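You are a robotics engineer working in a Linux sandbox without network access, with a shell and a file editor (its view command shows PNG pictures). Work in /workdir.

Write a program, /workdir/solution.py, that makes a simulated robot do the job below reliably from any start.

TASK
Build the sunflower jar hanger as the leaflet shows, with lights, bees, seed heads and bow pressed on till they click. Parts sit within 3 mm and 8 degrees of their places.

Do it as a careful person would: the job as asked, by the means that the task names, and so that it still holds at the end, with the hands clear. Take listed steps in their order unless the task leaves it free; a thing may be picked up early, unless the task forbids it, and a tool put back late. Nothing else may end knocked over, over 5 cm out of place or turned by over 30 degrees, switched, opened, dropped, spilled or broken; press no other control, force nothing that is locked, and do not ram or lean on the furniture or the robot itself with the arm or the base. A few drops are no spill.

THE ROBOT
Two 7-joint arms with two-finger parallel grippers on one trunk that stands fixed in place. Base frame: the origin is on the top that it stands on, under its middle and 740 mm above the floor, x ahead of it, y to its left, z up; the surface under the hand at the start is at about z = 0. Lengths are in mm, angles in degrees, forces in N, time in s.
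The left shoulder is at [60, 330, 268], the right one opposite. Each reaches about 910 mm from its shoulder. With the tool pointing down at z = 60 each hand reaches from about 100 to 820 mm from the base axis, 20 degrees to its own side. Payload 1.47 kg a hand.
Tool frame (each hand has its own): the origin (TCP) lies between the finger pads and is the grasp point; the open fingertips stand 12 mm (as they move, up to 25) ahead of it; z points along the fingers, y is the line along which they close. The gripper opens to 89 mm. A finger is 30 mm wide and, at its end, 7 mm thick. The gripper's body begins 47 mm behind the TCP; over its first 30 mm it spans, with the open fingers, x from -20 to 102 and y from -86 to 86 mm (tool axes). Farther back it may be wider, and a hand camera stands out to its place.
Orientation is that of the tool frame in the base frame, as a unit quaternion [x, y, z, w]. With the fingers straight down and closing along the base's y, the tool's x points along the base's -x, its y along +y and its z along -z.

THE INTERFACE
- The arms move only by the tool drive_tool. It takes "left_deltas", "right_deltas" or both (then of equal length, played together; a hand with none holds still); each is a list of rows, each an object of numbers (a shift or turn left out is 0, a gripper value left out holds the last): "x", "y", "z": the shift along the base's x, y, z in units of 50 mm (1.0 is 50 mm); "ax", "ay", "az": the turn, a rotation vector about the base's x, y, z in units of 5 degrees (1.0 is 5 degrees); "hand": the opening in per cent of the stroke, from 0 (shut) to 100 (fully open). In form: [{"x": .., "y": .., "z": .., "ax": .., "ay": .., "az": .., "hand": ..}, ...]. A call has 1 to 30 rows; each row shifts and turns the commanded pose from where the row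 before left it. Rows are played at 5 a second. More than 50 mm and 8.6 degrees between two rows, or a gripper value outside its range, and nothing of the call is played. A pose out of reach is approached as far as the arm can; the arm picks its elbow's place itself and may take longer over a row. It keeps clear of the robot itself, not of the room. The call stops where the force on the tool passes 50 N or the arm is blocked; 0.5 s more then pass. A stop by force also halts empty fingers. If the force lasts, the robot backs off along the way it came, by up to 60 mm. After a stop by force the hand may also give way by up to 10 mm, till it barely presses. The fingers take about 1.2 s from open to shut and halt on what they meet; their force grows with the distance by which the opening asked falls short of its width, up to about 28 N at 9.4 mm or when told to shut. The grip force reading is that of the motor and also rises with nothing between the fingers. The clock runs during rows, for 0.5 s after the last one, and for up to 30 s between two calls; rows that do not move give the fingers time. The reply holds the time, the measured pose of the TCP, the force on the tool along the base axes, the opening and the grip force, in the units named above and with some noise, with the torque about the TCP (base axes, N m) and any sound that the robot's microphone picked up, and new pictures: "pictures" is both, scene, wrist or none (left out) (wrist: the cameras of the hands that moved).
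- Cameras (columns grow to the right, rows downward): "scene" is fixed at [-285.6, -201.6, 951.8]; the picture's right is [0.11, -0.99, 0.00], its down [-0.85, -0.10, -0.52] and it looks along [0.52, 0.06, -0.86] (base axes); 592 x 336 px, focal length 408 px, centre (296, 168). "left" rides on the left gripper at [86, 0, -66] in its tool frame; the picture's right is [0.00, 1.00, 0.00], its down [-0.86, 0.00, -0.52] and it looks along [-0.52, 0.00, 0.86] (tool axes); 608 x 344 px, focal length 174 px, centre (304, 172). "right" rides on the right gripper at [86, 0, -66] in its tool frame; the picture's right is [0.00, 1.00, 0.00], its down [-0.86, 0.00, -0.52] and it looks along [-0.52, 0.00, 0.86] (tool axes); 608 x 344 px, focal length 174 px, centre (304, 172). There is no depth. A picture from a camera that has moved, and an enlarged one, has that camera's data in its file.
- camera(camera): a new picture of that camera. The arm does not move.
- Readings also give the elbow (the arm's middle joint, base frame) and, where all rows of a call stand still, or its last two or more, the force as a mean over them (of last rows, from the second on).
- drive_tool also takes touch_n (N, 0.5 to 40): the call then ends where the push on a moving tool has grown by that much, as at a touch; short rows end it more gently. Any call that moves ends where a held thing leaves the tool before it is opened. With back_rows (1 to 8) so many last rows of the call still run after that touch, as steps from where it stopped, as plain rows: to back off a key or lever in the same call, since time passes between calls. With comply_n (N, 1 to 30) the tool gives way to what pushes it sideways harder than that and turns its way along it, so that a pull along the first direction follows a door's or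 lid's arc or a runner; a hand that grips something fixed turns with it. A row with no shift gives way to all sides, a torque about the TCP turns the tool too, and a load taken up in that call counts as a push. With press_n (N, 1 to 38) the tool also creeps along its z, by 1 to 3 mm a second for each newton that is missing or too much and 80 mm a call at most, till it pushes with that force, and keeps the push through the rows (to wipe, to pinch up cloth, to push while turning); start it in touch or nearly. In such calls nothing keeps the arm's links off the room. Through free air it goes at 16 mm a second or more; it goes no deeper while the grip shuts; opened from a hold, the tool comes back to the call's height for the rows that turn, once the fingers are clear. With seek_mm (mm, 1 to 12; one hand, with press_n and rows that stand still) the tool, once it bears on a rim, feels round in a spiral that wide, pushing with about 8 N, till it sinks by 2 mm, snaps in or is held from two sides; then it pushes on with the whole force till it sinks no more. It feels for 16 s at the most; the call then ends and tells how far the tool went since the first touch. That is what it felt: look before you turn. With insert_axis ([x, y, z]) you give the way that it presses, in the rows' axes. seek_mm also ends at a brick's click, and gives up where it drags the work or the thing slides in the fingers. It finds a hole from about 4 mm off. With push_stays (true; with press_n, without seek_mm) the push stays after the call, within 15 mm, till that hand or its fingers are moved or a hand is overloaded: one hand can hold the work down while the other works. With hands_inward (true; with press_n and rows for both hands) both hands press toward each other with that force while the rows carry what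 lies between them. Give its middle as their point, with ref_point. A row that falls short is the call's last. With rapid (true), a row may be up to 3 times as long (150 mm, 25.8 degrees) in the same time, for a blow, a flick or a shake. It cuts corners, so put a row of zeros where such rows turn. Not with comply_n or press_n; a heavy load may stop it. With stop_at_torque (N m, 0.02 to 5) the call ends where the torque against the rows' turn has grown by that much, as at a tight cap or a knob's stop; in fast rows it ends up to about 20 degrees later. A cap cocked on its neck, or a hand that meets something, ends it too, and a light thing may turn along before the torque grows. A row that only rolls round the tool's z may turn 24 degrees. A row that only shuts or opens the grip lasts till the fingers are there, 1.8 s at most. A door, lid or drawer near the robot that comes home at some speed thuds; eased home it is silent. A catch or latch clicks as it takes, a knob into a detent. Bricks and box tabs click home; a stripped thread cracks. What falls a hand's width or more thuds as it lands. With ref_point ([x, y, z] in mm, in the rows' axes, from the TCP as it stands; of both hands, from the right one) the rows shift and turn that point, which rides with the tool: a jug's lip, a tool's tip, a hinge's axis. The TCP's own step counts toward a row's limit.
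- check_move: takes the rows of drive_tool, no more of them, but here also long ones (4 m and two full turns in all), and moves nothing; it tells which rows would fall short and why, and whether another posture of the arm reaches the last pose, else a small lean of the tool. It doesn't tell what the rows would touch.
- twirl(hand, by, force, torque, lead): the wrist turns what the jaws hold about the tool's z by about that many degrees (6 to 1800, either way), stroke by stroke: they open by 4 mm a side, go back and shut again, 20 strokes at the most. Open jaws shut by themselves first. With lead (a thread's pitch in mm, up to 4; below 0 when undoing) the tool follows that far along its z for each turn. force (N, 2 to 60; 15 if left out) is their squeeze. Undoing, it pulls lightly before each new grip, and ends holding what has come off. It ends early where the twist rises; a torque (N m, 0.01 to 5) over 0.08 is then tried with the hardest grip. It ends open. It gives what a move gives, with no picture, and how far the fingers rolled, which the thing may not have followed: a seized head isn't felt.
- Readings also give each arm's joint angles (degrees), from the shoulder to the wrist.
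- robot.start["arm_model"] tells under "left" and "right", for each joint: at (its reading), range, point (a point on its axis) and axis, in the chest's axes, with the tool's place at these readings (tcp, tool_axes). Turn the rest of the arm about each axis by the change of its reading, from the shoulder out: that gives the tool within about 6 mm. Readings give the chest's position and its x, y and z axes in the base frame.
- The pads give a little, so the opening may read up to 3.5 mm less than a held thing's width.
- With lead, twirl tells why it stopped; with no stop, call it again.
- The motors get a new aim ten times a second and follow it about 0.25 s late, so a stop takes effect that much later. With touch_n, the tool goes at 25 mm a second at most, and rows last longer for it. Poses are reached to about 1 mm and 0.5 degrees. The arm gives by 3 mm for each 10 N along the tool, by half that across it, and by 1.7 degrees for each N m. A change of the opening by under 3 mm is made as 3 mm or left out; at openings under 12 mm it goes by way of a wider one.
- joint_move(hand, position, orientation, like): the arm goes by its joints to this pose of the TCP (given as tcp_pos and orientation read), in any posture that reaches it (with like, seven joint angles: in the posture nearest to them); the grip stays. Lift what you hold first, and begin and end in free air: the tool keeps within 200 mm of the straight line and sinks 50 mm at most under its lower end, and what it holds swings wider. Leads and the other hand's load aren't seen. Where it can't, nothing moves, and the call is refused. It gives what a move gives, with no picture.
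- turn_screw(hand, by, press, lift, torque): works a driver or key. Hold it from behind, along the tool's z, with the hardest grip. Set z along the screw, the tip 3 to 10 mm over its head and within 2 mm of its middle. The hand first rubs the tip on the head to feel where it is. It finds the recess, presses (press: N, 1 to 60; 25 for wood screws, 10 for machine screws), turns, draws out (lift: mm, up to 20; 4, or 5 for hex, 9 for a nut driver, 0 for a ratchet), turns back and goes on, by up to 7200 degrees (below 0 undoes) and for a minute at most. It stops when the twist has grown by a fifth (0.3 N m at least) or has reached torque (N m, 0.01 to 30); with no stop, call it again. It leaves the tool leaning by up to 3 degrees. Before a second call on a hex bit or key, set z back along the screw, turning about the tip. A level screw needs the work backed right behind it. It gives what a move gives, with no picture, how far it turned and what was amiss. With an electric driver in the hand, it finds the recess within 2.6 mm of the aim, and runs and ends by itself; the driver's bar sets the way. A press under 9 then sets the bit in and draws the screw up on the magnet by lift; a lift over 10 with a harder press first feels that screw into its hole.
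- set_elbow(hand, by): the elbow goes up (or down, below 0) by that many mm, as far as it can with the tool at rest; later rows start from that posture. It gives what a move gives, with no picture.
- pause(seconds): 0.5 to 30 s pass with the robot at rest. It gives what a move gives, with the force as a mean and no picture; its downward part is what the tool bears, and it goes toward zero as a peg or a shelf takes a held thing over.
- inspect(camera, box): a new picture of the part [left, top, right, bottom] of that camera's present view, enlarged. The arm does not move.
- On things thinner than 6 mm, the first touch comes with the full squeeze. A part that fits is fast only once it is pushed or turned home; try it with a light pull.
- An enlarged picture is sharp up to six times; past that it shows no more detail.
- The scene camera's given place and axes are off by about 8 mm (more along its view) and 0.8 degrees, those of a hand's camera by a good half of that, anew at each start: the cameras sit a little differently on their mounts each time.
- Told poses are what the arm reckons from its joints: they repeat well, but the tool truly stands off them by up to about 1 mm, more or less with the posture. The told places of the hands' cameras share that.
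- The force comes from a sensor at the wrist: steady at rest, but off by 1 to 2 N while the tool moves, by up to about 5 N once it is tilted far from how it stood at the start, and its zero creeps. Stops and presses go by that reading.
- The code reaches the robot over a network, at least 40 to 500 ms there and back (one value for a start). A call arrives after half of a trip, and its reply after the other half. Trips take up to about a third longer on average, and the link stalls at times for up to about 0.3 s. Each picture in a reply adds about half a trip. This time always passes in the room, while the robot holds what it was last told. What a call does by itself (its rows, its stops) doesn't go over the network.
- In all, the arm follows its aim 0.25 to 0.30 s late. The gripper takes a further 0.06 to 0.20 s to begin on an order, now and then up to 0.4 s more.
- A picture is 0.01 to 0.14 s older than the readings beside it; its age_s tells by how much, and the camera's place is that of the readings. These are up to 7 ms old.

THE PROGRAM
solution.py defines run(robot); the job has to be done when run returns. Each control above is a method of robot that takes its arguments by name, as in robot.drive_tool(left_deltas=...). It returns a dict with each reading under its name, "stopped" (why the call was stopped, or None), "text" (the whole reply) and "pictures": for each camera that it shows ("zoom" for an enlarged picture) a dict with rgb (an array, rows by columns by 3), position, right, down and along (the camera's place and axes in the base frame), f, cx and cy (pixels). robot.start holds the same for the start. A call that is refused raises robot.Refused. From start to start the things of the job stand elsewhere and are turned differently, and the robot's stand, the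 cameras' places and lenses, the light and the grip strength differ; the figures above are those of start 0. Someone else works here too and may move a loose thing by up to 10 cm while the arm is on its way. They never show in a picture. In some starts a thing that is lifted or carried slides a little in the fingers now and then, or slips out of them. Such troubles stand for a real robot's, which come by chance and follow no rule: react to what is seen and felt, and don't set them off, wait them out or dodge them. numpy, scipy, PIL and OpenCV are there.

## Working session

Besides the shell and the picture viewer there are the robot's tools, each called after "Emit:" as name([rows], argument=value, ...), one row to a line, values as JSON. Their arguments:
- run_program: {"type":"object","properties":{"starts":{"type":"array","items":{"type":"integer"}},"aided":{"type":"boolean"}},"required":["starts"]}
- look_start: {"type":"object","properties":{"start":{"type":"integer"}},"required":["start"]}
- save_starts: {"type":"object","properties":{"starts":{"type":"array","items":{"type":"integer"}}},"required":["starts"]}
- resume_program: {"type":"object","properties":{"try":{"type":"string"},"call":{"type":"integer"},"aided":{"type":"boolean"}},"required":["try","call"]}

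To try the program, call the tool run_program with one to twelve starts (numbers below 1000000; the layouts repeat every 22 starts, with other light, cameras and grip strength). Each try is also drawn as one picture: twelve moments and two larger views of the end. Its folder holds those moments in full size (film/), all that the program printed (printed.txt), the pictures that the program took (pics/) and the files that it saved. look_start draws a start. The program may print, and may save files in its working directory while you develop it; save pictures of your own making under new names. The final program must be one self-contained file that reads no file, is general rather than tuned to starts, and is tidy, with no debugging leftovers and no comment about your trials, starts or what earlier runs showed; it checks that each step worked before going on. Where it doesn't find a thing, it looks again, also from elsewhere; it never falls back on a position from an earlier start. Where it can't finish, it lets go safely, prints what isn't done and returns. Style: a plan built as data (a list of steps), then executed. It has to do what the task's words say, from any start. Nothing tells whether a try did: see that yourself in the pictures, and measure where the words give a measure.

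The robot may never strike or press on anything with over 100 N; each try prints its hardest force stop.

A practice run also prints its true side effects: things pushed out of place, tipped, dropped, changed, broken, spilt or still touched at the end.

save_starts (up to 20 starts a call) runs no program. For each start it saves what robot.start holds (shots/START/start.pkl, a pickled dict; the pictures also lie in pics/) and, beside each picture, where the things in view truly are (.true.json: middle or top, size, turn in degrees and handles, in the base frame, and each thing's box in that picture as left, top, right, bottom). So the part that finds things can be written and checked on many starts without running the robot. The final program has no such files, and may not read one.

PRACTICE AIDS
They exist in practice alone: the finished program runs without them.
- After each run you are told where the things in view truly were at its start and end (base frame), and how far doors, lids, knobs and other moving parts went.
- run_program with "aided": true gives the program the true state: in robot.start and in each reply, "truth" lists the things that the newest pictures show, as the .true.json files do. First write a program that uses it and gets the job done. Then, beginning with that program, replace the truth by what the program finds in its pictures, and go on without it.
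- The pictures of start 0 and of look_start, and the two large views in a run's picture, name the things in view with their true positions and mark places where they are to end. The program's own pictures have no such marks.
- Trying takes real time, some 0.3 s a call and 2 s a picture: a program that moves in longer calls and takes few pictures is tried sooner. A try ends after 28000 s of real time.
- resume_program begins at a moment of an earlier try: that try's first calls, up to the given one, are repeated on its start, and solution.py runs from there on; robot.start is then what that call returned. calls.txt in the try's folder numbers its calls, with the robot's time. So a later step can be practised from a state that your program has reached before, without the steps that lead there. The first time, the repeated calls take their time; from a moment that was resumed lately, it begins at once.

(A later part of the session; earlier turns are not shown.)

Emit:
run_program(starts=[9,16,5,14], aided=true)

```text
start 9: the program ran to its end; ended at 1327 s after 1124 calls; force stops 0; side effects: none; picture: runs/024_start9/film.png
truly, at the start (base frame, mm): jar shaped board middle [384.0, -215.0, 27.0], turned -81.0 degrees; wooden leaf middle [167.0, -199.0, 5.0], turned 89.0 degrees; wooden leaf middle [298.0, -611.0, 5.0], turned 147.0 degrees; wooden leaf middle [518.0, -537.0, 5.0], turned -19.0 degrees; large orange petal ring middle [251.0, -755.0, 6.0], turned 25.0 degrees; large yellow petal ring middle [222.0, -482.0, 6.0], turned -67.0 degrees; small orange petal ring middle [623.0, -672.0, 6.0], turned 179.0 degrees; small yellow petal ring middle [602.0, -492.0, 6.0], turned -175.0 degrees; raffia band middle [289.0, 21.0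, 6.0], turned -97.0 degrees; welcome plate middle [299.0, 93.0, 5.0], turned 5.0 degrees; peg light middle [182.0, 102.0, 6.0], turned -137.0 degrees; peg light middle [229.0, 139.0, 6.0], turned -145.0 degrees; peg light middle [287.0, 323.0, 6.0], turned -134.0 degrees; peg light middle [218.0, -102.0, 6.0], turned 135.0 degrees; peg light middle [419.0, 31.0, 6.0], turned 40.0 degrees; resin bee middle [552.0, 88.0, 7.0], turned 60.0 degrees
truly, at the end (base frame, mm): jar shaped board middle [383.0, -214.0, 27.0], turned -81.0 degrees; wooden leaf middle [426.0, -342.0, 17.0], turned -19.0 degrees; wooden leaf middle [458.0, -281.0, 17.0], turned 119.0 degrees; wooden leaf middle [332.0, -265.0, 17.0], turned -66.0 degrees; large orange petal ring middle [420.0, -219.0, 28.0], turned 72.0 degrees; large yellow petal ring middle [421.0, -219.0, 40.0], turned -43.0 degrees; small orange petal ring middle [366.0, -317.0, 28.0], turned -107.0 degrees; small yellow petal ring middle [367.0, -316.0, 40.0], turned -171.0 degrees; raffia band middle [363.0, -85.0, 18.0], turned -81.0 degrees; welcome plate middle [320.0, -149.0, 17.0], turned 9.0 degrees; peg light middle [480.0, -244.0, 21.0], turned -154.0 degrees; peg light middle [308.0, -307.0, 21.0], turned -67.0 degrees; peg light middle [296.0, -212.0, 21.0], turned 39.0 degrees; peg light middle [459.0, -155.0, 21.0], turned -34.0 degrees; resin bee middle [387.0, -151.0, 20.0], turned 99.0 degrees; resin bee middle [341.0, -207.0, 20.0], turned 99.0 degrees

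start 16: the program ran to its end; ended at 1440 s after 1112 calls; force stops 0; side effects: none; picture: runs/024_start16/film.png
truly, at the start (base frame, mm): jar shaped board middle [321.0, -202.0, 27.0], turned 88.0 degrees; wooden leaf middle [180.0, -511.0, 5.0], turned 86.0 degrees; wooden leaf middle [478.0, -305.0, 5.0], turned -163.0 degrees; wooden leaf middle [289.0, -428.0, 5.0], turned -4.0 degrees; large orange petal ring middle [305.0, -525.0, 6.0], turned -93.0 degrees; large yellow petal ring middle [414.0, -478.0, 6.0], turned 96.0 degrees; small orange petal ring middle [489.0, -710.0, 6.0], turned 121.0 degrees; small yellow petal ring middle [600.0, -476.0, 6.0], turned -16.0 degrees; raffia band middle [323.0, 30.0, 6.0], turned 85.0 degrees; welcome plate middle [581.0, 260.0, 5.0], turned -115.0 degrees; peg light middle [192.0, 105.0, 6.0], turned 163.0 degrees; peg light middle [479.0, 78.0, 6.0], turned 110.0 degrees; peg light middle [435.0, 62.0, 6.0], turned -176.0 degrees; peg light middle [224.0, 267.0, 6.0], turned 144.0 degrees; peg light middle [491.0, -129.0, 6.0], turned 27.0 degrees; resin bee middle [458.0, 335.0, 7.0], turned 125.0 degrees
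truly, at the end (base frame, mm): jar shaped board middle [322.0, -202.0, 27.0], turned 88.0 degrees; wooden leaf middle [382.0, -161.0, 17.0], turned 103.0 degrees; wooden leaf middle [261.0, -123.0, 17.0], turned -72.0 degrees; wooden leaf middle [305.0, -68.0, 17.0], turned 150.0 degrees; large orange petal ring middle [287.0, -189.0, 28.0], turned -40.0 degrees; large yellow petal ring middle [286.0, -189.0, 40.0], turned 152.0 degrees; small orange petal ring middle [358.0, -103.0, 28.0], turned -117.0 degrees; small yellow petal ring middle [358.0, -103.0, 40.0], turned -105.0 degrees; raffia band middle [318.0, -332.0, 18.0], turned 88.0 degrees; welcome plate middle [372.0, -277.0, 17.0], turned 178.0 degrees; peg light middle [413.0, -124.0, 21.0], turned -18.0 degrees; peg light middle [408.0, -219.0, 21.0], turned 75.0 degrees; peg light middle [237.0, -246.0, 21.0], turned -138.0 degrees; resin bee middle [362.0, -216.0, 20.0], turned -92.0 degrees; resin bee middle [306.0, -262.0, 20.0], turned -92.0 degrees; resin bee middle [403.0, -61.0, 20.0], turned -92.0 degrees

start 5: the program ran to its end; ended at 1762 s after 1292 calls; force stops 0; side effects: none; picture: runs/024_start5/film.png
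truly, at the start (base frame, mm): jar shaped board middle [362.0, -189.0, 27.0], turned -90.0 degrees; wooden leaf middle [140.0, -206.0, 5.0], turned 6.0 degrees; large orange petal ring middle [257.0, -552.0, 6.0], turned -7.0 degrees; large yellow petal ring middle [631.0, -593.0, 6.0], turned 133.0 degrees; small orange petal ring middle [353.0, -715.0, 6.0], turned -84.0 degrees; small yellow petal ring middle [431.0, -440.0, 6.0], turned -30.0 degrees; raffia band middle [437.0, 28.0, 6.0], turned -94.0 degrees; welcome plate middle [280.0, 340.0, 5.0], turned 134.0 degrees; peg light middle [451.0, 262.0, 6.0], turned -21.0 degrees; peg light middle [197.0, 237.0, 6.0], turned 65.0 degrees; peg light middle [128.0, 30.0, 6.0], turned -147.0 degrees; peg light middle [621.0, 69.0, 6.0], turned 6.0 degrees; peg light middle [506.0, 166.0, 6.0], turned 120.0 degrees; resin bee middle [433.0, 131.0, 7.0], turned 76.0 degrees; resin bee middle [405.0, 358.0, 7.0], turned 0.0 degrees; resin bee middle [324.0, 55.0, 7.0], turned 18.0 degrees
truly, at the end (base frame, mm): jar shaped board middle [362.0, -189.0, 27.0], turned -90.0 degrees; wooden leaf middle [304.0, -232.0, 17.0], turned -76.0 degrees; wooden leaf middle [383.0, -322.0, 17.0], turned -28.0 degrees; wooden leaf middle [426.0, -267.0, 17.0], turned -70.0 degrees; large orange petal ring middle [398.0, -200.0, 28.0], turned 64.0 degrees; large yellow petal ring middle [398.0, -200.0, 40.0], turned 179.0 degrees; small orange petal ring middle [329.0, -287.0, 28.0], turned -39.0 degrees; small yellow petal ring middle [329.0, -288.0, 40.0], turned 0.0 degrees; raffia band middle [364.0, -59.0, 18.0], turned -90.0 degrees; welcome plate middle [311.0, -115.0, 17.0], turned 0.0 degrees; peg light middle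 [453.0, -234.0, 21.0], turned 13.0 degrees; peg light middle [273.0, -269.0, 21.0], turned -169.0 degrees; peg light middle [276.0, -173.0, 21.0], turned 14.0 degrees; peg light middle [446.0, -142.0, 21.0], turned -165.0 degrees; resin bee middle [322.0, -175.0, 20.0], turned 90.0 degrees; resin bee middle [285.0, -331.0, 20.0], turned 90.0 degrees

start 14: the program ran to its end; ended at 1535 s after 1290 calls; force stops 0; side effects: jar bow is still touched; picture: runs/024_start14/film.png
truly, at the start (base frame, mm): jar shaped board middle [341.0, -189.0, 27.0], turned -89.0 degrees; wooden leaf middle [318.0, -415.0, 5.0], turned -99.0 degrees; wooden leaf middle [215.0, -412.0, 5.0], turned 18.0 degrees; large orange petal ring middle [304.0, -553.0, 6.0], turned 15.0 degrees; large yellow petal ring middle [455.0, -555.0, 6.0], turned -48.0 degrees; small orange petal ring middle [319.0, -741.0, 6.0], turned 89.0 degrees; small yellow petal ring middle [405.0, -429.0, 6.0], turned -84.0 degrees; raffia band middle [324.0, 25.0, 6.0], turned 81.0 degrees; welcome plate middle [299.0, 113.0, 5.0], turned -27.0 degrees; peg light middle [447.0, 22.0, 6.0], turned 101.0 degrees; peg light middle [497.0, -81.0, 6.0], turned 49.0 degrees; peg light middle [283.0, 311.0, 6.0], turned 172.0 degrees; peg light middle [399.0, 302.0, 6.0], turned 131.0 degrees; peg light middle [150.0, -119.0, 6.0], turned 146.0 degrees; resin bee middle [592.0, 77.0, 7.0], turned -137.0 degrees; resin bee middle [497.0, 48.0, 7.0], turned 65.0 degrees
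truly, at the end (base frame, mm): jar shaped board middle [342.0, -187.0, 27.0], turned -89.0 degrees; wooden leaf middle [285.0, -231.0, 17.0], turned -74.0 degrees; wooden leaf middle [408.0, -262.0, 17.0], turned -69.0 degrees; wooden leaf middle [367.0, -319.0, 17.0], turned -27.0 degrees; large orange petal ring middle [378.0, -197.0, 28.0], turned 91.0 degrees; large yellow petal ring middle [378.0, -197.0, 40.0], turned 1.0 degrees; small orange petal ring middle [312.0, -286.0, 28.0], turned 143.0 degrees; small yellow petal ring middle [312.0, -286.0, 40.0], turned -50.0 degrees; raffia band middle [338.0, -57.0, 18.0], turned 91.0 degrees; welcome plate middle [288.0, -115.0, 17.0], turned 2.0 degrees; peg light middle [434.0, -230.0, 21.0], turned 106.0 degrees; peg light middle [424.0, -138.0, 21.0], turned 46.0 degrees; peg light middle [255.0, -174.0, 21.0], turned -12.0 degrees; peg light middle [425.0, -330.0, 21.0], turned 19.0 degrees; peg light middle [256.0, -270.0, 21.0], turned 76.0 degrees; resin bee middle [301.0, -175.0, 20.0], turned 91.0 degrees
Not done: bow
```

```bash
cd /workdir; cat > dev/sumr.py <<'E'
import sys,glob,re
for d in sorted(glob.glob(f'/workdir/runs/{sys.argv[1]}_start*')):
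    L=open(d+'/trace.txt').read().split('\n'); step=''; out=[]; last=None
    for l in L:
        m=re.match(r'\[(\d+) (\d+)s\] +(.*)',l)
        if not m:
            if l.strip(): out.append(l[:100])
            continue
        t=m[3]
        if t.startswith('STEP'): step=t[5:t.index(' real')]; low=0
        if t.startswith('TROUBLE'):
            if t==last: out[-1]+='+'
            else: out.append(f'{m[1]} {step}: {t.split(" ",2)[2][:70]}')
            last=t
        if t.startswith('lower F 4'):
            low+=1
            if low==3: out.append(f'{m[1]} {step}: 3+ lowerings')
        if t.startswith('PRESS') and 'clicks 0' in t: out.append(f'{m[1]} {t}')
        if t.startswith(('CHECK','sits')) and 'False' in t: out.append(f'{m[1]} {t[:90]}')
        if t.startswith('PRINT') and (':' not in t or 'Not done' in t or 'Stopped' in t): out.append(t[6:70])
        if t.startswith('END'): out.append(f'{m[2]}s {t}')
    print(d[14:],' | '.join(out))
E
python3 dev/sumr.py 024; grep -h CHECK runs/024_start9/trace.txt | cut -c1-170 | sed 's/[a-z ]*@.* T\[/ T[/' | tail -13;  sed -n '/STEP bow/,$p' runs/024_start14/trace.txt | cut -c1-170 | grep -v "  board q" | head -24
```

```text
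024_start14 142 leaf 2: 3+ lowerings | 204 leaf 3: 3+ lowerings | 339 bee 2: the fingers didn't close on the bee | 344 bee 2: the bee isn't where it was | 971 small yellow ring: 3+ lowerings | 1071 brown seed head: 3+ lowerings | 1131 bow: 3+ lowerings | 1151 PRESS bow ('right', np.float64(-0.20000000000000284)) clicks 0 | 1164 PRESS bow ('right', np.float64(-0.09999999999999432)) clicks 0 | 1177 PRESS bow ('right', np.float64(0.09999999999999432)) clicks 0 | 1182 CHECK bow False q0.52 rel [0.0, 0.3, 0.6, 1.7, 0.9, 2.4] bow@[379.0, -69.3, 30.7] y-86.3 l | 1182 bow: the bow doesn't sit right | 1283 bow: the bow won't go on | 1284 bow: the bow can't be brought to its place in this grip+++++++ | Stopped: the bow can't be fitted. | Not done: bow | 1535s END real 1908
024_start16 194 welcome plate: the fingers can't get down beside the plate | 200 welcome plate: the plate isn't where it was | 1022 bow: the bow can't be brought to its place in this grip+ | 1046 bow: the part slipped out of the fingers+ | The jar hanger is built. | 1439s END real 1513
024_start5 75 leaf 1: there is no free way for the left arm | 389 bee 3: the bee can't be brought to its place in this grip+ | 470 light 1: the light is no longer in the fingers+ | 512 light 1: the light can't be set down | 940 large yellow ring: the board can't be made out | 1086 bow: the part slipped out of the fingers++++ | 1246 sits bow False q1.16 rel [0.1, -0.1, 4.0, -0.4, -0.5, -0.0] bow@[405.7, -71.0, 35.0] y-90. | 1255 bow: 3+ lowerings | The jar hanger is built. | 1762s END real 1791
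024_start9 852 small orange ring: 3+ lowerings | 1042 brown seed head: 3+ lowerings | The jar hanger is built. | 1327s END real 1523
[430 463s]   CHECK bee 3 True q1.04 rel [0.1, -0.1, -0.2, 0.1, 0.0, 0.4] bee@[333.0, -368.0, 19.2] y-80.5 l0.1 
[492 542s]   CHECK light 1 True q0.99 rel [-0.5, -0.6, -0.0, -1.8, 1.3, 0.1] T[459.0, -155.0, 21.0] y-34.0 tilt0 z[4.0, 39.0]
[564 643s]   CHECK light 2 True q1.04 rel [-0.6, -0.3, -0.0, -1.0, 2.1, -0.1] T[481.0, -245.0, 21.0] y-154.0 tilt0 z[4.0, 39.0]
[636 747s]   CHECK light 3 True q1.01 rel [-1.0, 0.1, 0.1, 0.2, 2.3, 0.2] T[486.0, -345.0, 21.0] y-95.0 tilt0 z[4.0, 39.0]
[700 837s]   CHECK light 4 True q0.92 rel [-0.6, 1.0, -0.3, 0.9, 0.5, 0.3] T[297.0, -214.0, 21.0] y39.0 tilt0 z[4.0, 39.0]
[767 927s]   CHECK light 5 True q1.03 rel [-0.3, -0.2, -0.2, -0.8, 1.4, 0.1] T[310.0, -309.0, 21.0] y-67.0 tilt0 z[4.0, 39.0]
[812 982s]   CHECK large orange ring True q0.99 rel [0.1, -0.0, -0.4, 0.2, 0.1, -0.5] T[422.0, -220.0, 28.0] y73.0 til
[880 1054s]   CHECK small orange ring True q1.05 rel [0.7, -0.0, -1.1, 0.3, 0.2, 0.3] T[367.0, -317.0, 28.0] y-107.0 t
[920 1097s]   CHECK large yellow ring True q0.84 rel [0.2, 0.0, -0.2, 0.3, -0.1, 0.1] T[421.0, -219.0, 40.0] y-42.0 ti
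[954 1134s]   CHECK small yellow ring True q0.88 rel [0.3, -0.1, -1.2, 0.4, 0.0, -0.0] T[367.0, -317.0, 40.0] y-171.0 
[1003 1191s]   CHECK red seed head True q0.94 rel [0.4, -0.3, 1.0, -0.2, 0.2, 0.1] red seed head@[420.6, -218.6, 52.8] y-81.2 l0.3 
[1078 1270s]   CHECK brown seed head True q0.98 rel [0.6, -0.2, 0.3, 0.1, 0.5, 0.6] brown seed head@[366.8, -316.2, 52.9] y-80.7 l0.5 
[1119 1321s]   CHECK bow True q1.00 rel [0.3, -0.5, 0.8, -0.0, -0.6, -0.5] bow@[404.7, -88.5, 31.1] y-81.8 l0.6 
[1090 1315s] STEP bow real 1474
[1090 1315s]  plan bow cpu0 bow@[186.7, 191.8, 8.0] y-88.3 l0.0 right c3.1 tilt14 open 32 
[1098 1327s]   stock [187.0, 192.0] 92.83186487605388 cpu1 found ['bow@[184.8, 193.2, 8.0] y-82.0 l0.0 '] unk 0 known 2
[1104 1337s]   picked w 15.6
[1109 1343s]   held q0.86 n 1 moved [0.2, -1.5, -1.1, -0.7, 0.0, 1.4] w 16.0 bow@[377.7, -70.9, 50.2] y-90.5 l0.2 
[1113 1348s]   lower F 4 left 5.7 off [-0.2, -0.4] F [0.1, 0.3, -0.3]
[1118 1351s]   held q0.95 n 1 moved [0.8, 0.1, -0.7, 1.0, 0.4, -0.8] w 16.0 bow@[378.3, -69.1, 49.4] y-87.7 l0.6 
[1122 1355s]   lower F 4 left 8.0 off [0.3, 0.7] F [0.6, 0.4, -0.2]
[1127 1359s]   held q0.78 n 13 moved [-4.9, 1.7, 12.4, 10.9, -0.3, -1.3] w 14.8 bow@[380.2, -66.5, 34.9] y-84.9 l10.4 
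[1131 1364s]   lower F 4 left -0.4 off [0.6, -0.0] F [0.6, 0.3, 0.1]
[1134 1366s]   sits bow True q0.71 rel [-2.0, 0.1, -0.4, 0.0, -0.4, -3.5] bow@[379.1, -67.3, 30.2] y-92.3 l0.4 
[1141 1377s]   lower F 3 left 3.3 off [0.3, 0.3] F [0.7, 0.2, 0.7]
[1150 1390s]   lower F 3 left 3.5 off [0.4, 0.7] F [0.7, 0.8, -0.2]
[1151 1391s]   PRESS bow ('right', np.float64(-0.20000000000000284)) clicks 0
[1154 1397s]   lower F 3 left 3.3 off [0.2, 0.4] F [1.0, 0.4, -0.1]
[1163 1411s]   lower F 3 left 3.4 off [-0.1, 0.4] F [0.8, 0.5, 0.0]
[1164 1412s]   PRESS bow ('right', np.float64(-0.09999999999999432)) clicks 0
[1167 1418s]   lower F 3 left 3.3 off [0.5, 0.6] F [0.8, 0.7, 0.1]
[1176 1432s]   lower F 3 left 3.2 off [-0.0, 0.2] F [0.8, 1.0, -0.1]
[1177 1433s]   PRESS bow ('right', np.float64(0.09999999999999432)) clicks 0
[1182 1436s]   CHECK bow False q0.52 rel [0.0, 0.3, 0.6, 1.7, 0.9, 2.4] bow@[379.0, -69.3, 30.7] y-86.3 l1.9 
[1182 1436s] PRINT bow: the bow doesn't sit right
[1182 1436s] TROUBLE Trouble the bow doesn't sit right
[1182 1436s]  plan bow cpu0 None
```

View /workdir/runs/024_start9/film.png

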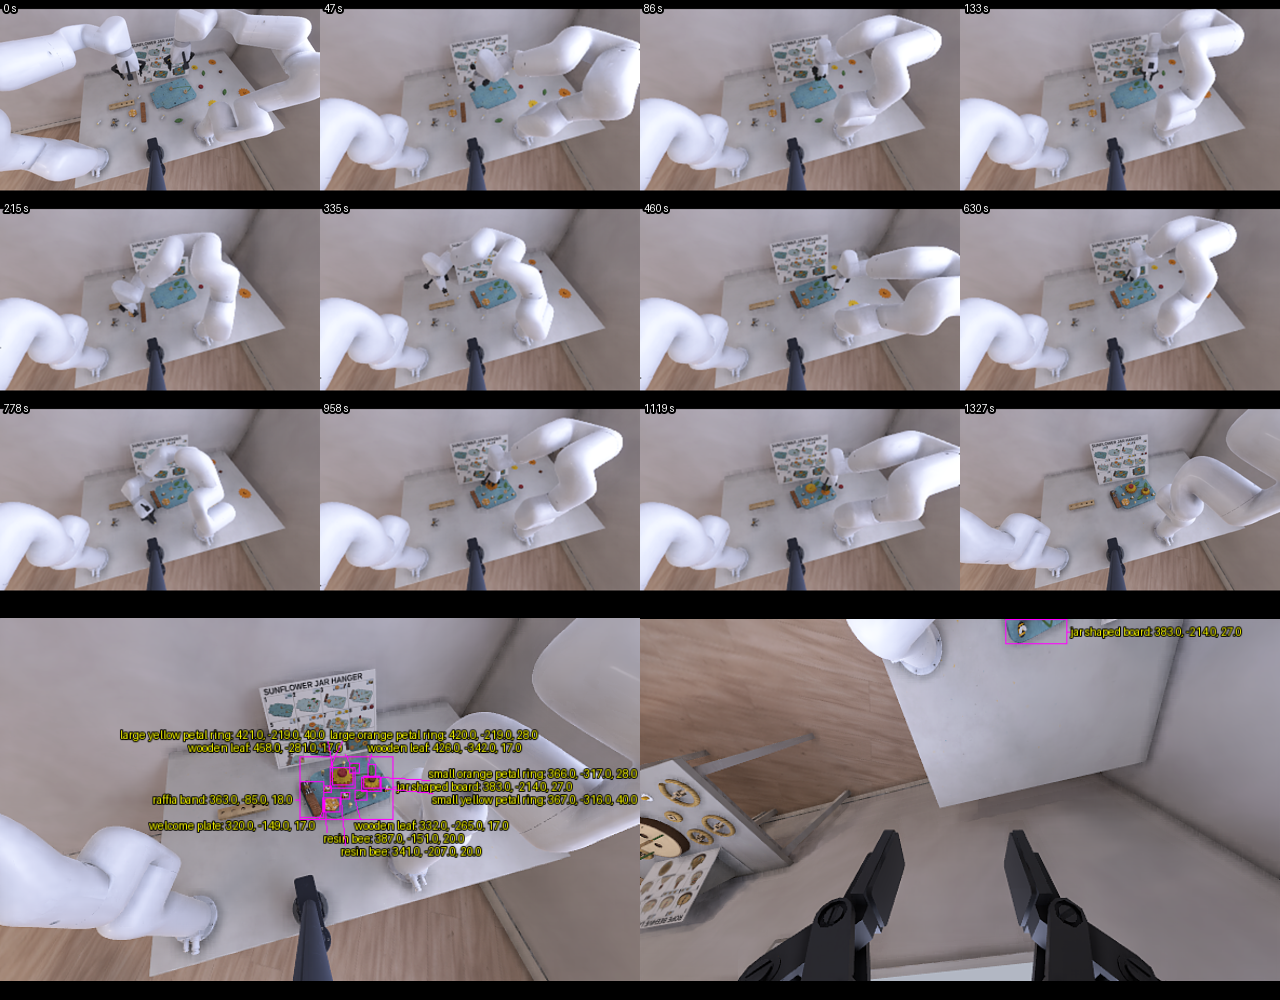

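```bash
cd /workdir; ls; ls dev dev/src; wc -l dev/src/*.py
```

```text
dev
pics
runs
shots
solution.py
start0
v
dev:
__pycache__
ba.py
ba0.npy
base.py
boardtop.py
build.py
cal.pkl
d1.pkl
d2.pkl
dbg.py
ed.py
exp.py
exp2.py
kin.py
kit.py
lab.pkl
leaflets.pkl
main.py
mont.py
show.py
src
sumr.py
surv.py
t_bias.py
t_cal.py
t_det.py
t_det2.py
t_det3.py
t_feat.py
t_give.py
t_hand.py
t_leaflet.py
t_paint.py
t_parts.py
t_parts2.py
t_plan.py
t_tune.py
truthall.py
wrapper.py

dev/src:
00_head.py
10_shapes.py
20_arm.py
30_space.py
40_picture.py
45_fit.py
50_finding.py
60_body.py
70_mover.py
75_scout.py
80_planner.py
90_worker.py
95_run.py
  110 dev/src/00_head.py
  277 dev/src/10_shapes.py
  122 dev/src/20_arm.py
  164 dev/src/30_space.py
  183 dev/src/40_picture.py
   99 dev/src/45_fit.py
  148 dev/src/50_finding.py
  126 dev/src/60_body.py
   86 dev/src/70_mover.py
  152 dev/src/75_scout.py
  134 dev/src/80_planner.py
  250 dev/src/90_worker.py
   28 dev/src/95_run.py
 1879 total
```

```bash
cd /workdir; cat dev/src/90_worker.py
```

```text
# ---------------------------------------------------------------- doing the work

# Offsets (along and across the jaws) at which a part that won't go on is tried in turn.
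NUDGES = [(0, 0), (0, 0), (1.2, 0), (-1.2, 0), (0, 1.2), (0, -1.2), (2.4, 0), (-2.4, 0)]


class Worker(Planner):
    """Picks the parts up, fits them and checks each step."""

    def __init__(self, robot):
        super().__init__(robot)
        self.held = None

    def load(self, hand):
        if self.held and self.held.hand == hand:
            cloud = self.held.thing.kind.shape.cloud
            cloud = cloud[np.unique(np.round(cloud / 12), axis=0, return_index=True)[1]]
            return np.c_[apply(inverse(self.held.tool), cloud), np.full(len(cloud), 5.0)]

    def open_wide(self, hand, width):
        """Open the fingers so that the camera sees past them, as far as there is room."""
        for opening in (max(width + 20, 64), width + 20):
            if self.space_for(hand, opening).hand_gap(self.tool(hand)[None])[0] > 0:
                return self.grip(hand, opening)

    def lower(self, hand, goal, force, step=1.5, beyond=2.0):
        """Go straight down till something is touched; returns how high the tool then stands over the goal."""
        self.shift(hand, [0, 0, goal[2, 3] - beyond - self.tool(hand)[2, 3]], step=step, touch_n=force, rest=2)
        return self.tool(hand)[2, 3] - goal[2, 3]

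    def pick(self, transfer):
        """Take a last look at the thing from close by, then grip and lift it."""
        hand, hold, name = transfer.hand, transfer.hold, transfer.thing.kind.name
        self.travel(hand, transfer.posture, transfer.opening)
        self.open_wide(hand, hold.width)
        expected = transfer.thing
        self.take_stock(self.look(hand), expected.middle, expected.kind.shape.radius + 55)
        planned = expected.pose @ transfer.tool
        options = [(thing, T) for thing in self.things if thing.kind is expected.kind and thing is not expected
                   for T in thing.kind.alike(thing.pose) if np.all(np.less(apart(T @ transfer.tool, planned), 20))]
        if not options:
            self.things = [thing for thing in self.things if thing is not expected]
            self.suspect(expected.middle, 90, 1.5)
            raise Trouble(f"the {name} isn't where it was")
        thing, T = min(options, key=lambda option: sum(apart(option[1] @ transfer.tool, planned)))
        goal = T @ transfer.tool
        way_down = np.array([raised(goal, by) for by in (0, 10, 20, 35)])
        if (any(thing.bears(other) for other in self.things)
                or self.space_for(hand, transfer.opening, (thing,)).hand_gap(way_down).min() < -0.8):
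            raise Trouble(f"there is no room for the fingers round the {name}")
        self.grip(hand, transfer.opening)
        self.move(hand, raised(goal, 22), rest=2)
        self.move(hand, raised(goal, 5), step=8, touch_n=4, rest=2)
        stopped = self.move(hand, goal, step=2, touch_n=4, rest=1)
        if apart(self.tool(hand), goal)[0] > 2.5:
            raise Trouble(f"the fingers can't get down beside the {name}")
        if stopped:
            self.shift(hand, [0, 0, 1])
        if abs(self.grip(hand, hold.shut) - hold.width + 2) > 5:
            self.grip(hand, transfer.opening)
            raise Trouble(f"the fingers didn't close on the {name}")
        self.things.remove(thing)
        self.held = replace(transfer, thing=thing, tool=inverse(T) @ self.tool(hand))
        self.held.tool[:3, 3] -= self.held.tool[:3, 1] * ((self.held.tool[:3, 3] - transfer.tool[:3, 3]) @ self.held.tool[:3, 1])
        self.shift(hand, [0, 0, HOVER], step=15)

    def in_hand(self):
        """The held part, where it is taken to be."""
        held = self.held
        if self.opening(held.hand) < held.hold.width - 7:
            raise Dropped(f"the {held.thing.kind.name} is no longer in the fingers")
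        return Thing(held.thing.kind, self.tool(held.hand) @ inverse(held.tool))

    def sight_held(self, whole):
        """Measure how the part sits in the fingers; returns it."""
        held, tool, guess = self.held, self.tool(self.held.hand), self.in_hand()
        squash = min(self.opening(held.hand) / 18.5, 1.0) if held.hold.shut else 1.0
        picture = replace(self.enlarge(whole, guess.points, 10), gloom=0.3)
        thing, quality = refine([picture], guess, [2, 2, 1, 2, 2, 2], (3, 1.5, 0.7), squash)
        if quality < GOOD + 0.1:
            slid = [Thing(guess.kind, tool @ twist([x, 0, z, 0, pitch, 0]) @ inverse(held.tool))
                    for x, z in ((0, 0), (-6, 0), (6, 0), (0, 5)) for pitch in (0, -12, 12)]
            thing, quality = max([(thing, quality + 0.1)] + [
                refine([picture], start, [4, 4, 4, 6, 6, 4], (5, 3, 1.5, 0.7), squash) for start in slid], key=lambda found: found[1])
        if quality < 0.55:
            raise Trouble(f"the {guess.kind.name} can't be made out in the fingers")
        held.tool = inverse(thing.pose) @ tool
        return thing

    def carry(self, poses):
        """Bring the held part over the easiest of these poses; returns its number."""
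        held, space = self.held, self.space_for(self.held.hand, self.held.hold.width + 8)
        for space.ease in (0, 5):
            costs, postures = self.costs(space, raised(np.array(poses), space.ease / 2), held.tool[None])
            if np.isfinite(costs.min()):
                self.travel(held.hand, postures[np.argmin(costs), 0])
                return np.argmin(costs)
        raise Trouble(f"the {held.thing.kind.name} can't be brought to its place in this grip")

    def release(self, *spares):
        held = self.held
        self.held = None
        for spare in spares:
            self.grip(held.hand, held.hold.width + spare)
        self.shift(held.hand, [0, 0, HOVER], step=15)

    def set_down(self):
        """Put the held part on its free spot of the table."""
        held, hand = self.held, self.held.hand
        self.carry([held.spot])
        whole = self.look(hand)
        thing, placed = self.in_hand(), Thing(held.thing.kind, held.spot)
        self.take_stock(whole, placed.middle, 120, covered=[thing])
        goal = held.spot @ held.tool
        if (cKDTree(self.obstacles(())[:, :2]).query(placed.cloud[:, :2])[0].min() < 8
                or self.space_for(hand, held.hold.width + 12).hand_gap(raised(goal, 2)[None])[0] < -0.8):
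            raise Trouble(f"the spot for the {thing.kind.name} isn't free")
        self.move(hand, raised(goal, 7), step=10, touch_n=5, rest=1)
        if all(self.lower(hand, goal, force, 1.2, 3) > 3 for force in (2, 4)):
            raise Trouble(f"the {thing.kind.name} can't be set down")
        self.release(9, 12)
        self.things.append(placed)

    def insert(self, step):
        """Lower the held part onto its pin or into its hole, and let go once it is there."""
        held, hand = self.held, self.held.hand
        seats = step.kind.alike(step.seat)
        seat = seats[self.carry(self.board.pose @ seats)]
        for nudge in NUDGES:
            self.move(hand, raised(self.board.pose @ seat @ held.tool, step.entry + 12), step=15, touch_n=8)
            whole = self.look(hand)
            self.sight_board(whole, apply(self.board.pose, seat[:3, 3]), [self.sight_held(whole)])
            goal = self.board.pose @ seat @ held.tool
            goal[:2, 3] += turned(np.array(nudge, float), yaw_of(goal))
            if apart(self.tool(hand), raised(goal, step.entry + 12))[0] > 25:
                raise Trouble("the board has moved")
            for height in (6, 2.5):
                self.move(hand, raised(goal, step.entry + height), step=4, rest=2)
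            left = self.lower(hand, goal, 4)
            if 3 < left < step.entry - 8:
                left = self.lower(hand, goal, 8)
            if left < min(step.entry - 2.2, 4) and self.sits(step, self.in_hand(), self.look(hand), 4):
                return self.release(8)
            self.shift(hand, [0, 0, step.entry + 6 - left], step=8)
        held.troubles += 1
        raise Trouble(f"the {step.kind.name} won't go on")

    def sits(self, step, guess, whole, within):
        """Whether the picture shows the part, taken to be at the guess, within that distance of its seat."""
        picture = replace(self.enlarge(whole, guess.points, 12), gloom=0.4)
        squash = min(self.opening(whole.hand) / 18.5, 1.0) if step.kind.holds[0].shut else 1.0
        thing, quality = refine([picture], guess, [2, 2, 1, 2, 2, 4], (4, 2, 1, 0.7), squash, BOARD_TOP - guess.pose[2, 3])
        return quality > 0.6 and np.all(np.less(off_seat(thing, self.board.pose @ step.seat), (within, 7)))

    def press(self, step, hand):
        """Push the part home with the shut fingertips; returns the hand that did so and how far the part went down."""
        top = apply(self.board.pose @ step.seat, [0, 0, step.kind.shape.height])
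        tools = np.array([pose(top + fingertip(0) * UP, downward(yaw_of(self.tool(hand)) + 180 + yaw)) for yaw in AROUND])
        options = [(cost + 2 * (arm != hand), arm, tool, q) for arm in HANDS
                   for cost, q, tool in zip(*self.space_for(arm, 0).reach(tools, self.joints(arm), 45), tools)]
        cost, hand, goal, q = min(options, key=lambda option: option[0])
        if np.isinf(cost):
            raise Trouble(f"no hand can press on the {step.kind.name}")
        if np.abs(q - self.joints(hand)).max() > 20:
            self.travel(hand, q, 0)
        self.grip(hand, 0)
        self.move(hand, raised(goal, 8), step=15, touch_n=8, rest=3)
        idle, clicks = self.force(hand), self.clicks
        before = self.lower(hand, goal, 3, 1.2, 4)
        touch, pushed = self.tool(hand)[:3, 3], np.zeros(3)
        for load in (10, 20, 29, 37, 43, 45):
            push = (give(hand, self.joints(hand)) @ (self.force(hand) - idle - load * UP)
                    + (touch - self.tool(hand)[:3, 3]) * [1, 1, 0])
            if self.clicks > clicks or self.shift(hand, push, rest=3):
                break
            pushed += push
        self.shift(hand, -pushed, step=5)
        self.move(hand, raised(goal, before + 4), rest=1)
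        after = self.lower(hand, goal, 3, 1.2, 4)
        self.shift(hand, [0, 0, HOVER - 10])
        return hand, before - after

    def check(self, step, hand):
        """Look at the board; returns whether the part sits on it as it should."""
        seated = Thing(step.kind, self.board.pose @ step.seat)
        self.open_wide(hand, step.kind.holds[0].width)
        whole = self.look(hand)
        self.sight_board(whole, seated.middle, [seated])
        return self.sits(step, Thing(step.kind, self.board.pose @ step.seat), whole, 2.5)

    def fit_part(self, step):
        """Insert the held part, press it home if it clicks, and make sure that it sits."""
        hand, clicks = self.held.hand, self.clicks
        self.insert(step)
        for _ in range(3 * step.clicks):
            if self.clicks == clicks:
                hand, _ = self.press(step, hand)
        if self.check(step, hand) or self.clicks > clicks:
            return self.done.append(step)
        self.suspect(apply(self.board.pose, step.seat[:3, 3]), 60, 2)
        raise Trouble(f"the {step.kind.name} doesn't sit right")

    def next_transfer(self, step):
        """Plan the next transfer, looking round till there is one."""
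        for _ in range(14):
            transfer = self.plan(step)
            if transfer:
                return transfer
            self.survey()
        raise Trouble(f"no {step.kind.name} can be found that a hand can take")

    def recover(self, trouble):
        """Get the hands clear after trouble, and note where a lost part may lie."""
        if self.held and isinstance(trouble, Dropped):
            self.suspect(self.tool(self.held.hand)[:3, 3], 120, 3)
            self.held = None
            self.call("pause", seconds=2)
        for hand in HANDS:
            self.rise(hand)
        if self.held:
            self.held.troubles += 1

    def carry_out(self, step):
        """Do one step of the plan, trying again after trouble."""
        troubles, transfers = 0, 0
        while step not in self.done:
            try:
                if not self.held:
                    transfers += 1
                    self.pick(self.next_transfer(step))
                if self.held.troubles > (self.held.spot is None):
                    self.held = self.aside([self.held]) or self.held
                if self.held.spot is None:
                    self.fit_part(step)
                else:
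                    self.set_down()
            except Trouble as trouble:
                print(f"{step.name}: {trouble}")
                troubles += 1
                self.recover(trouble)
            if step not in self.done and (troubles > 9 or transfers > 15):
                raise Trouble(f"the {step.name} can't be fitted")


def off_seat(thing, seat):
    """How far, and by what angle, a thing lies from its seat."""
    if not thing.kind.turns:
        return norm(thing.pose[:3, 3] - seat[:3, 3]), lean_of(inverse(seat) @ thing.pose)
    distances, angles = apart(thing.kind.alike(seat), thing.pose)
    return distances[0], angles.min()
```

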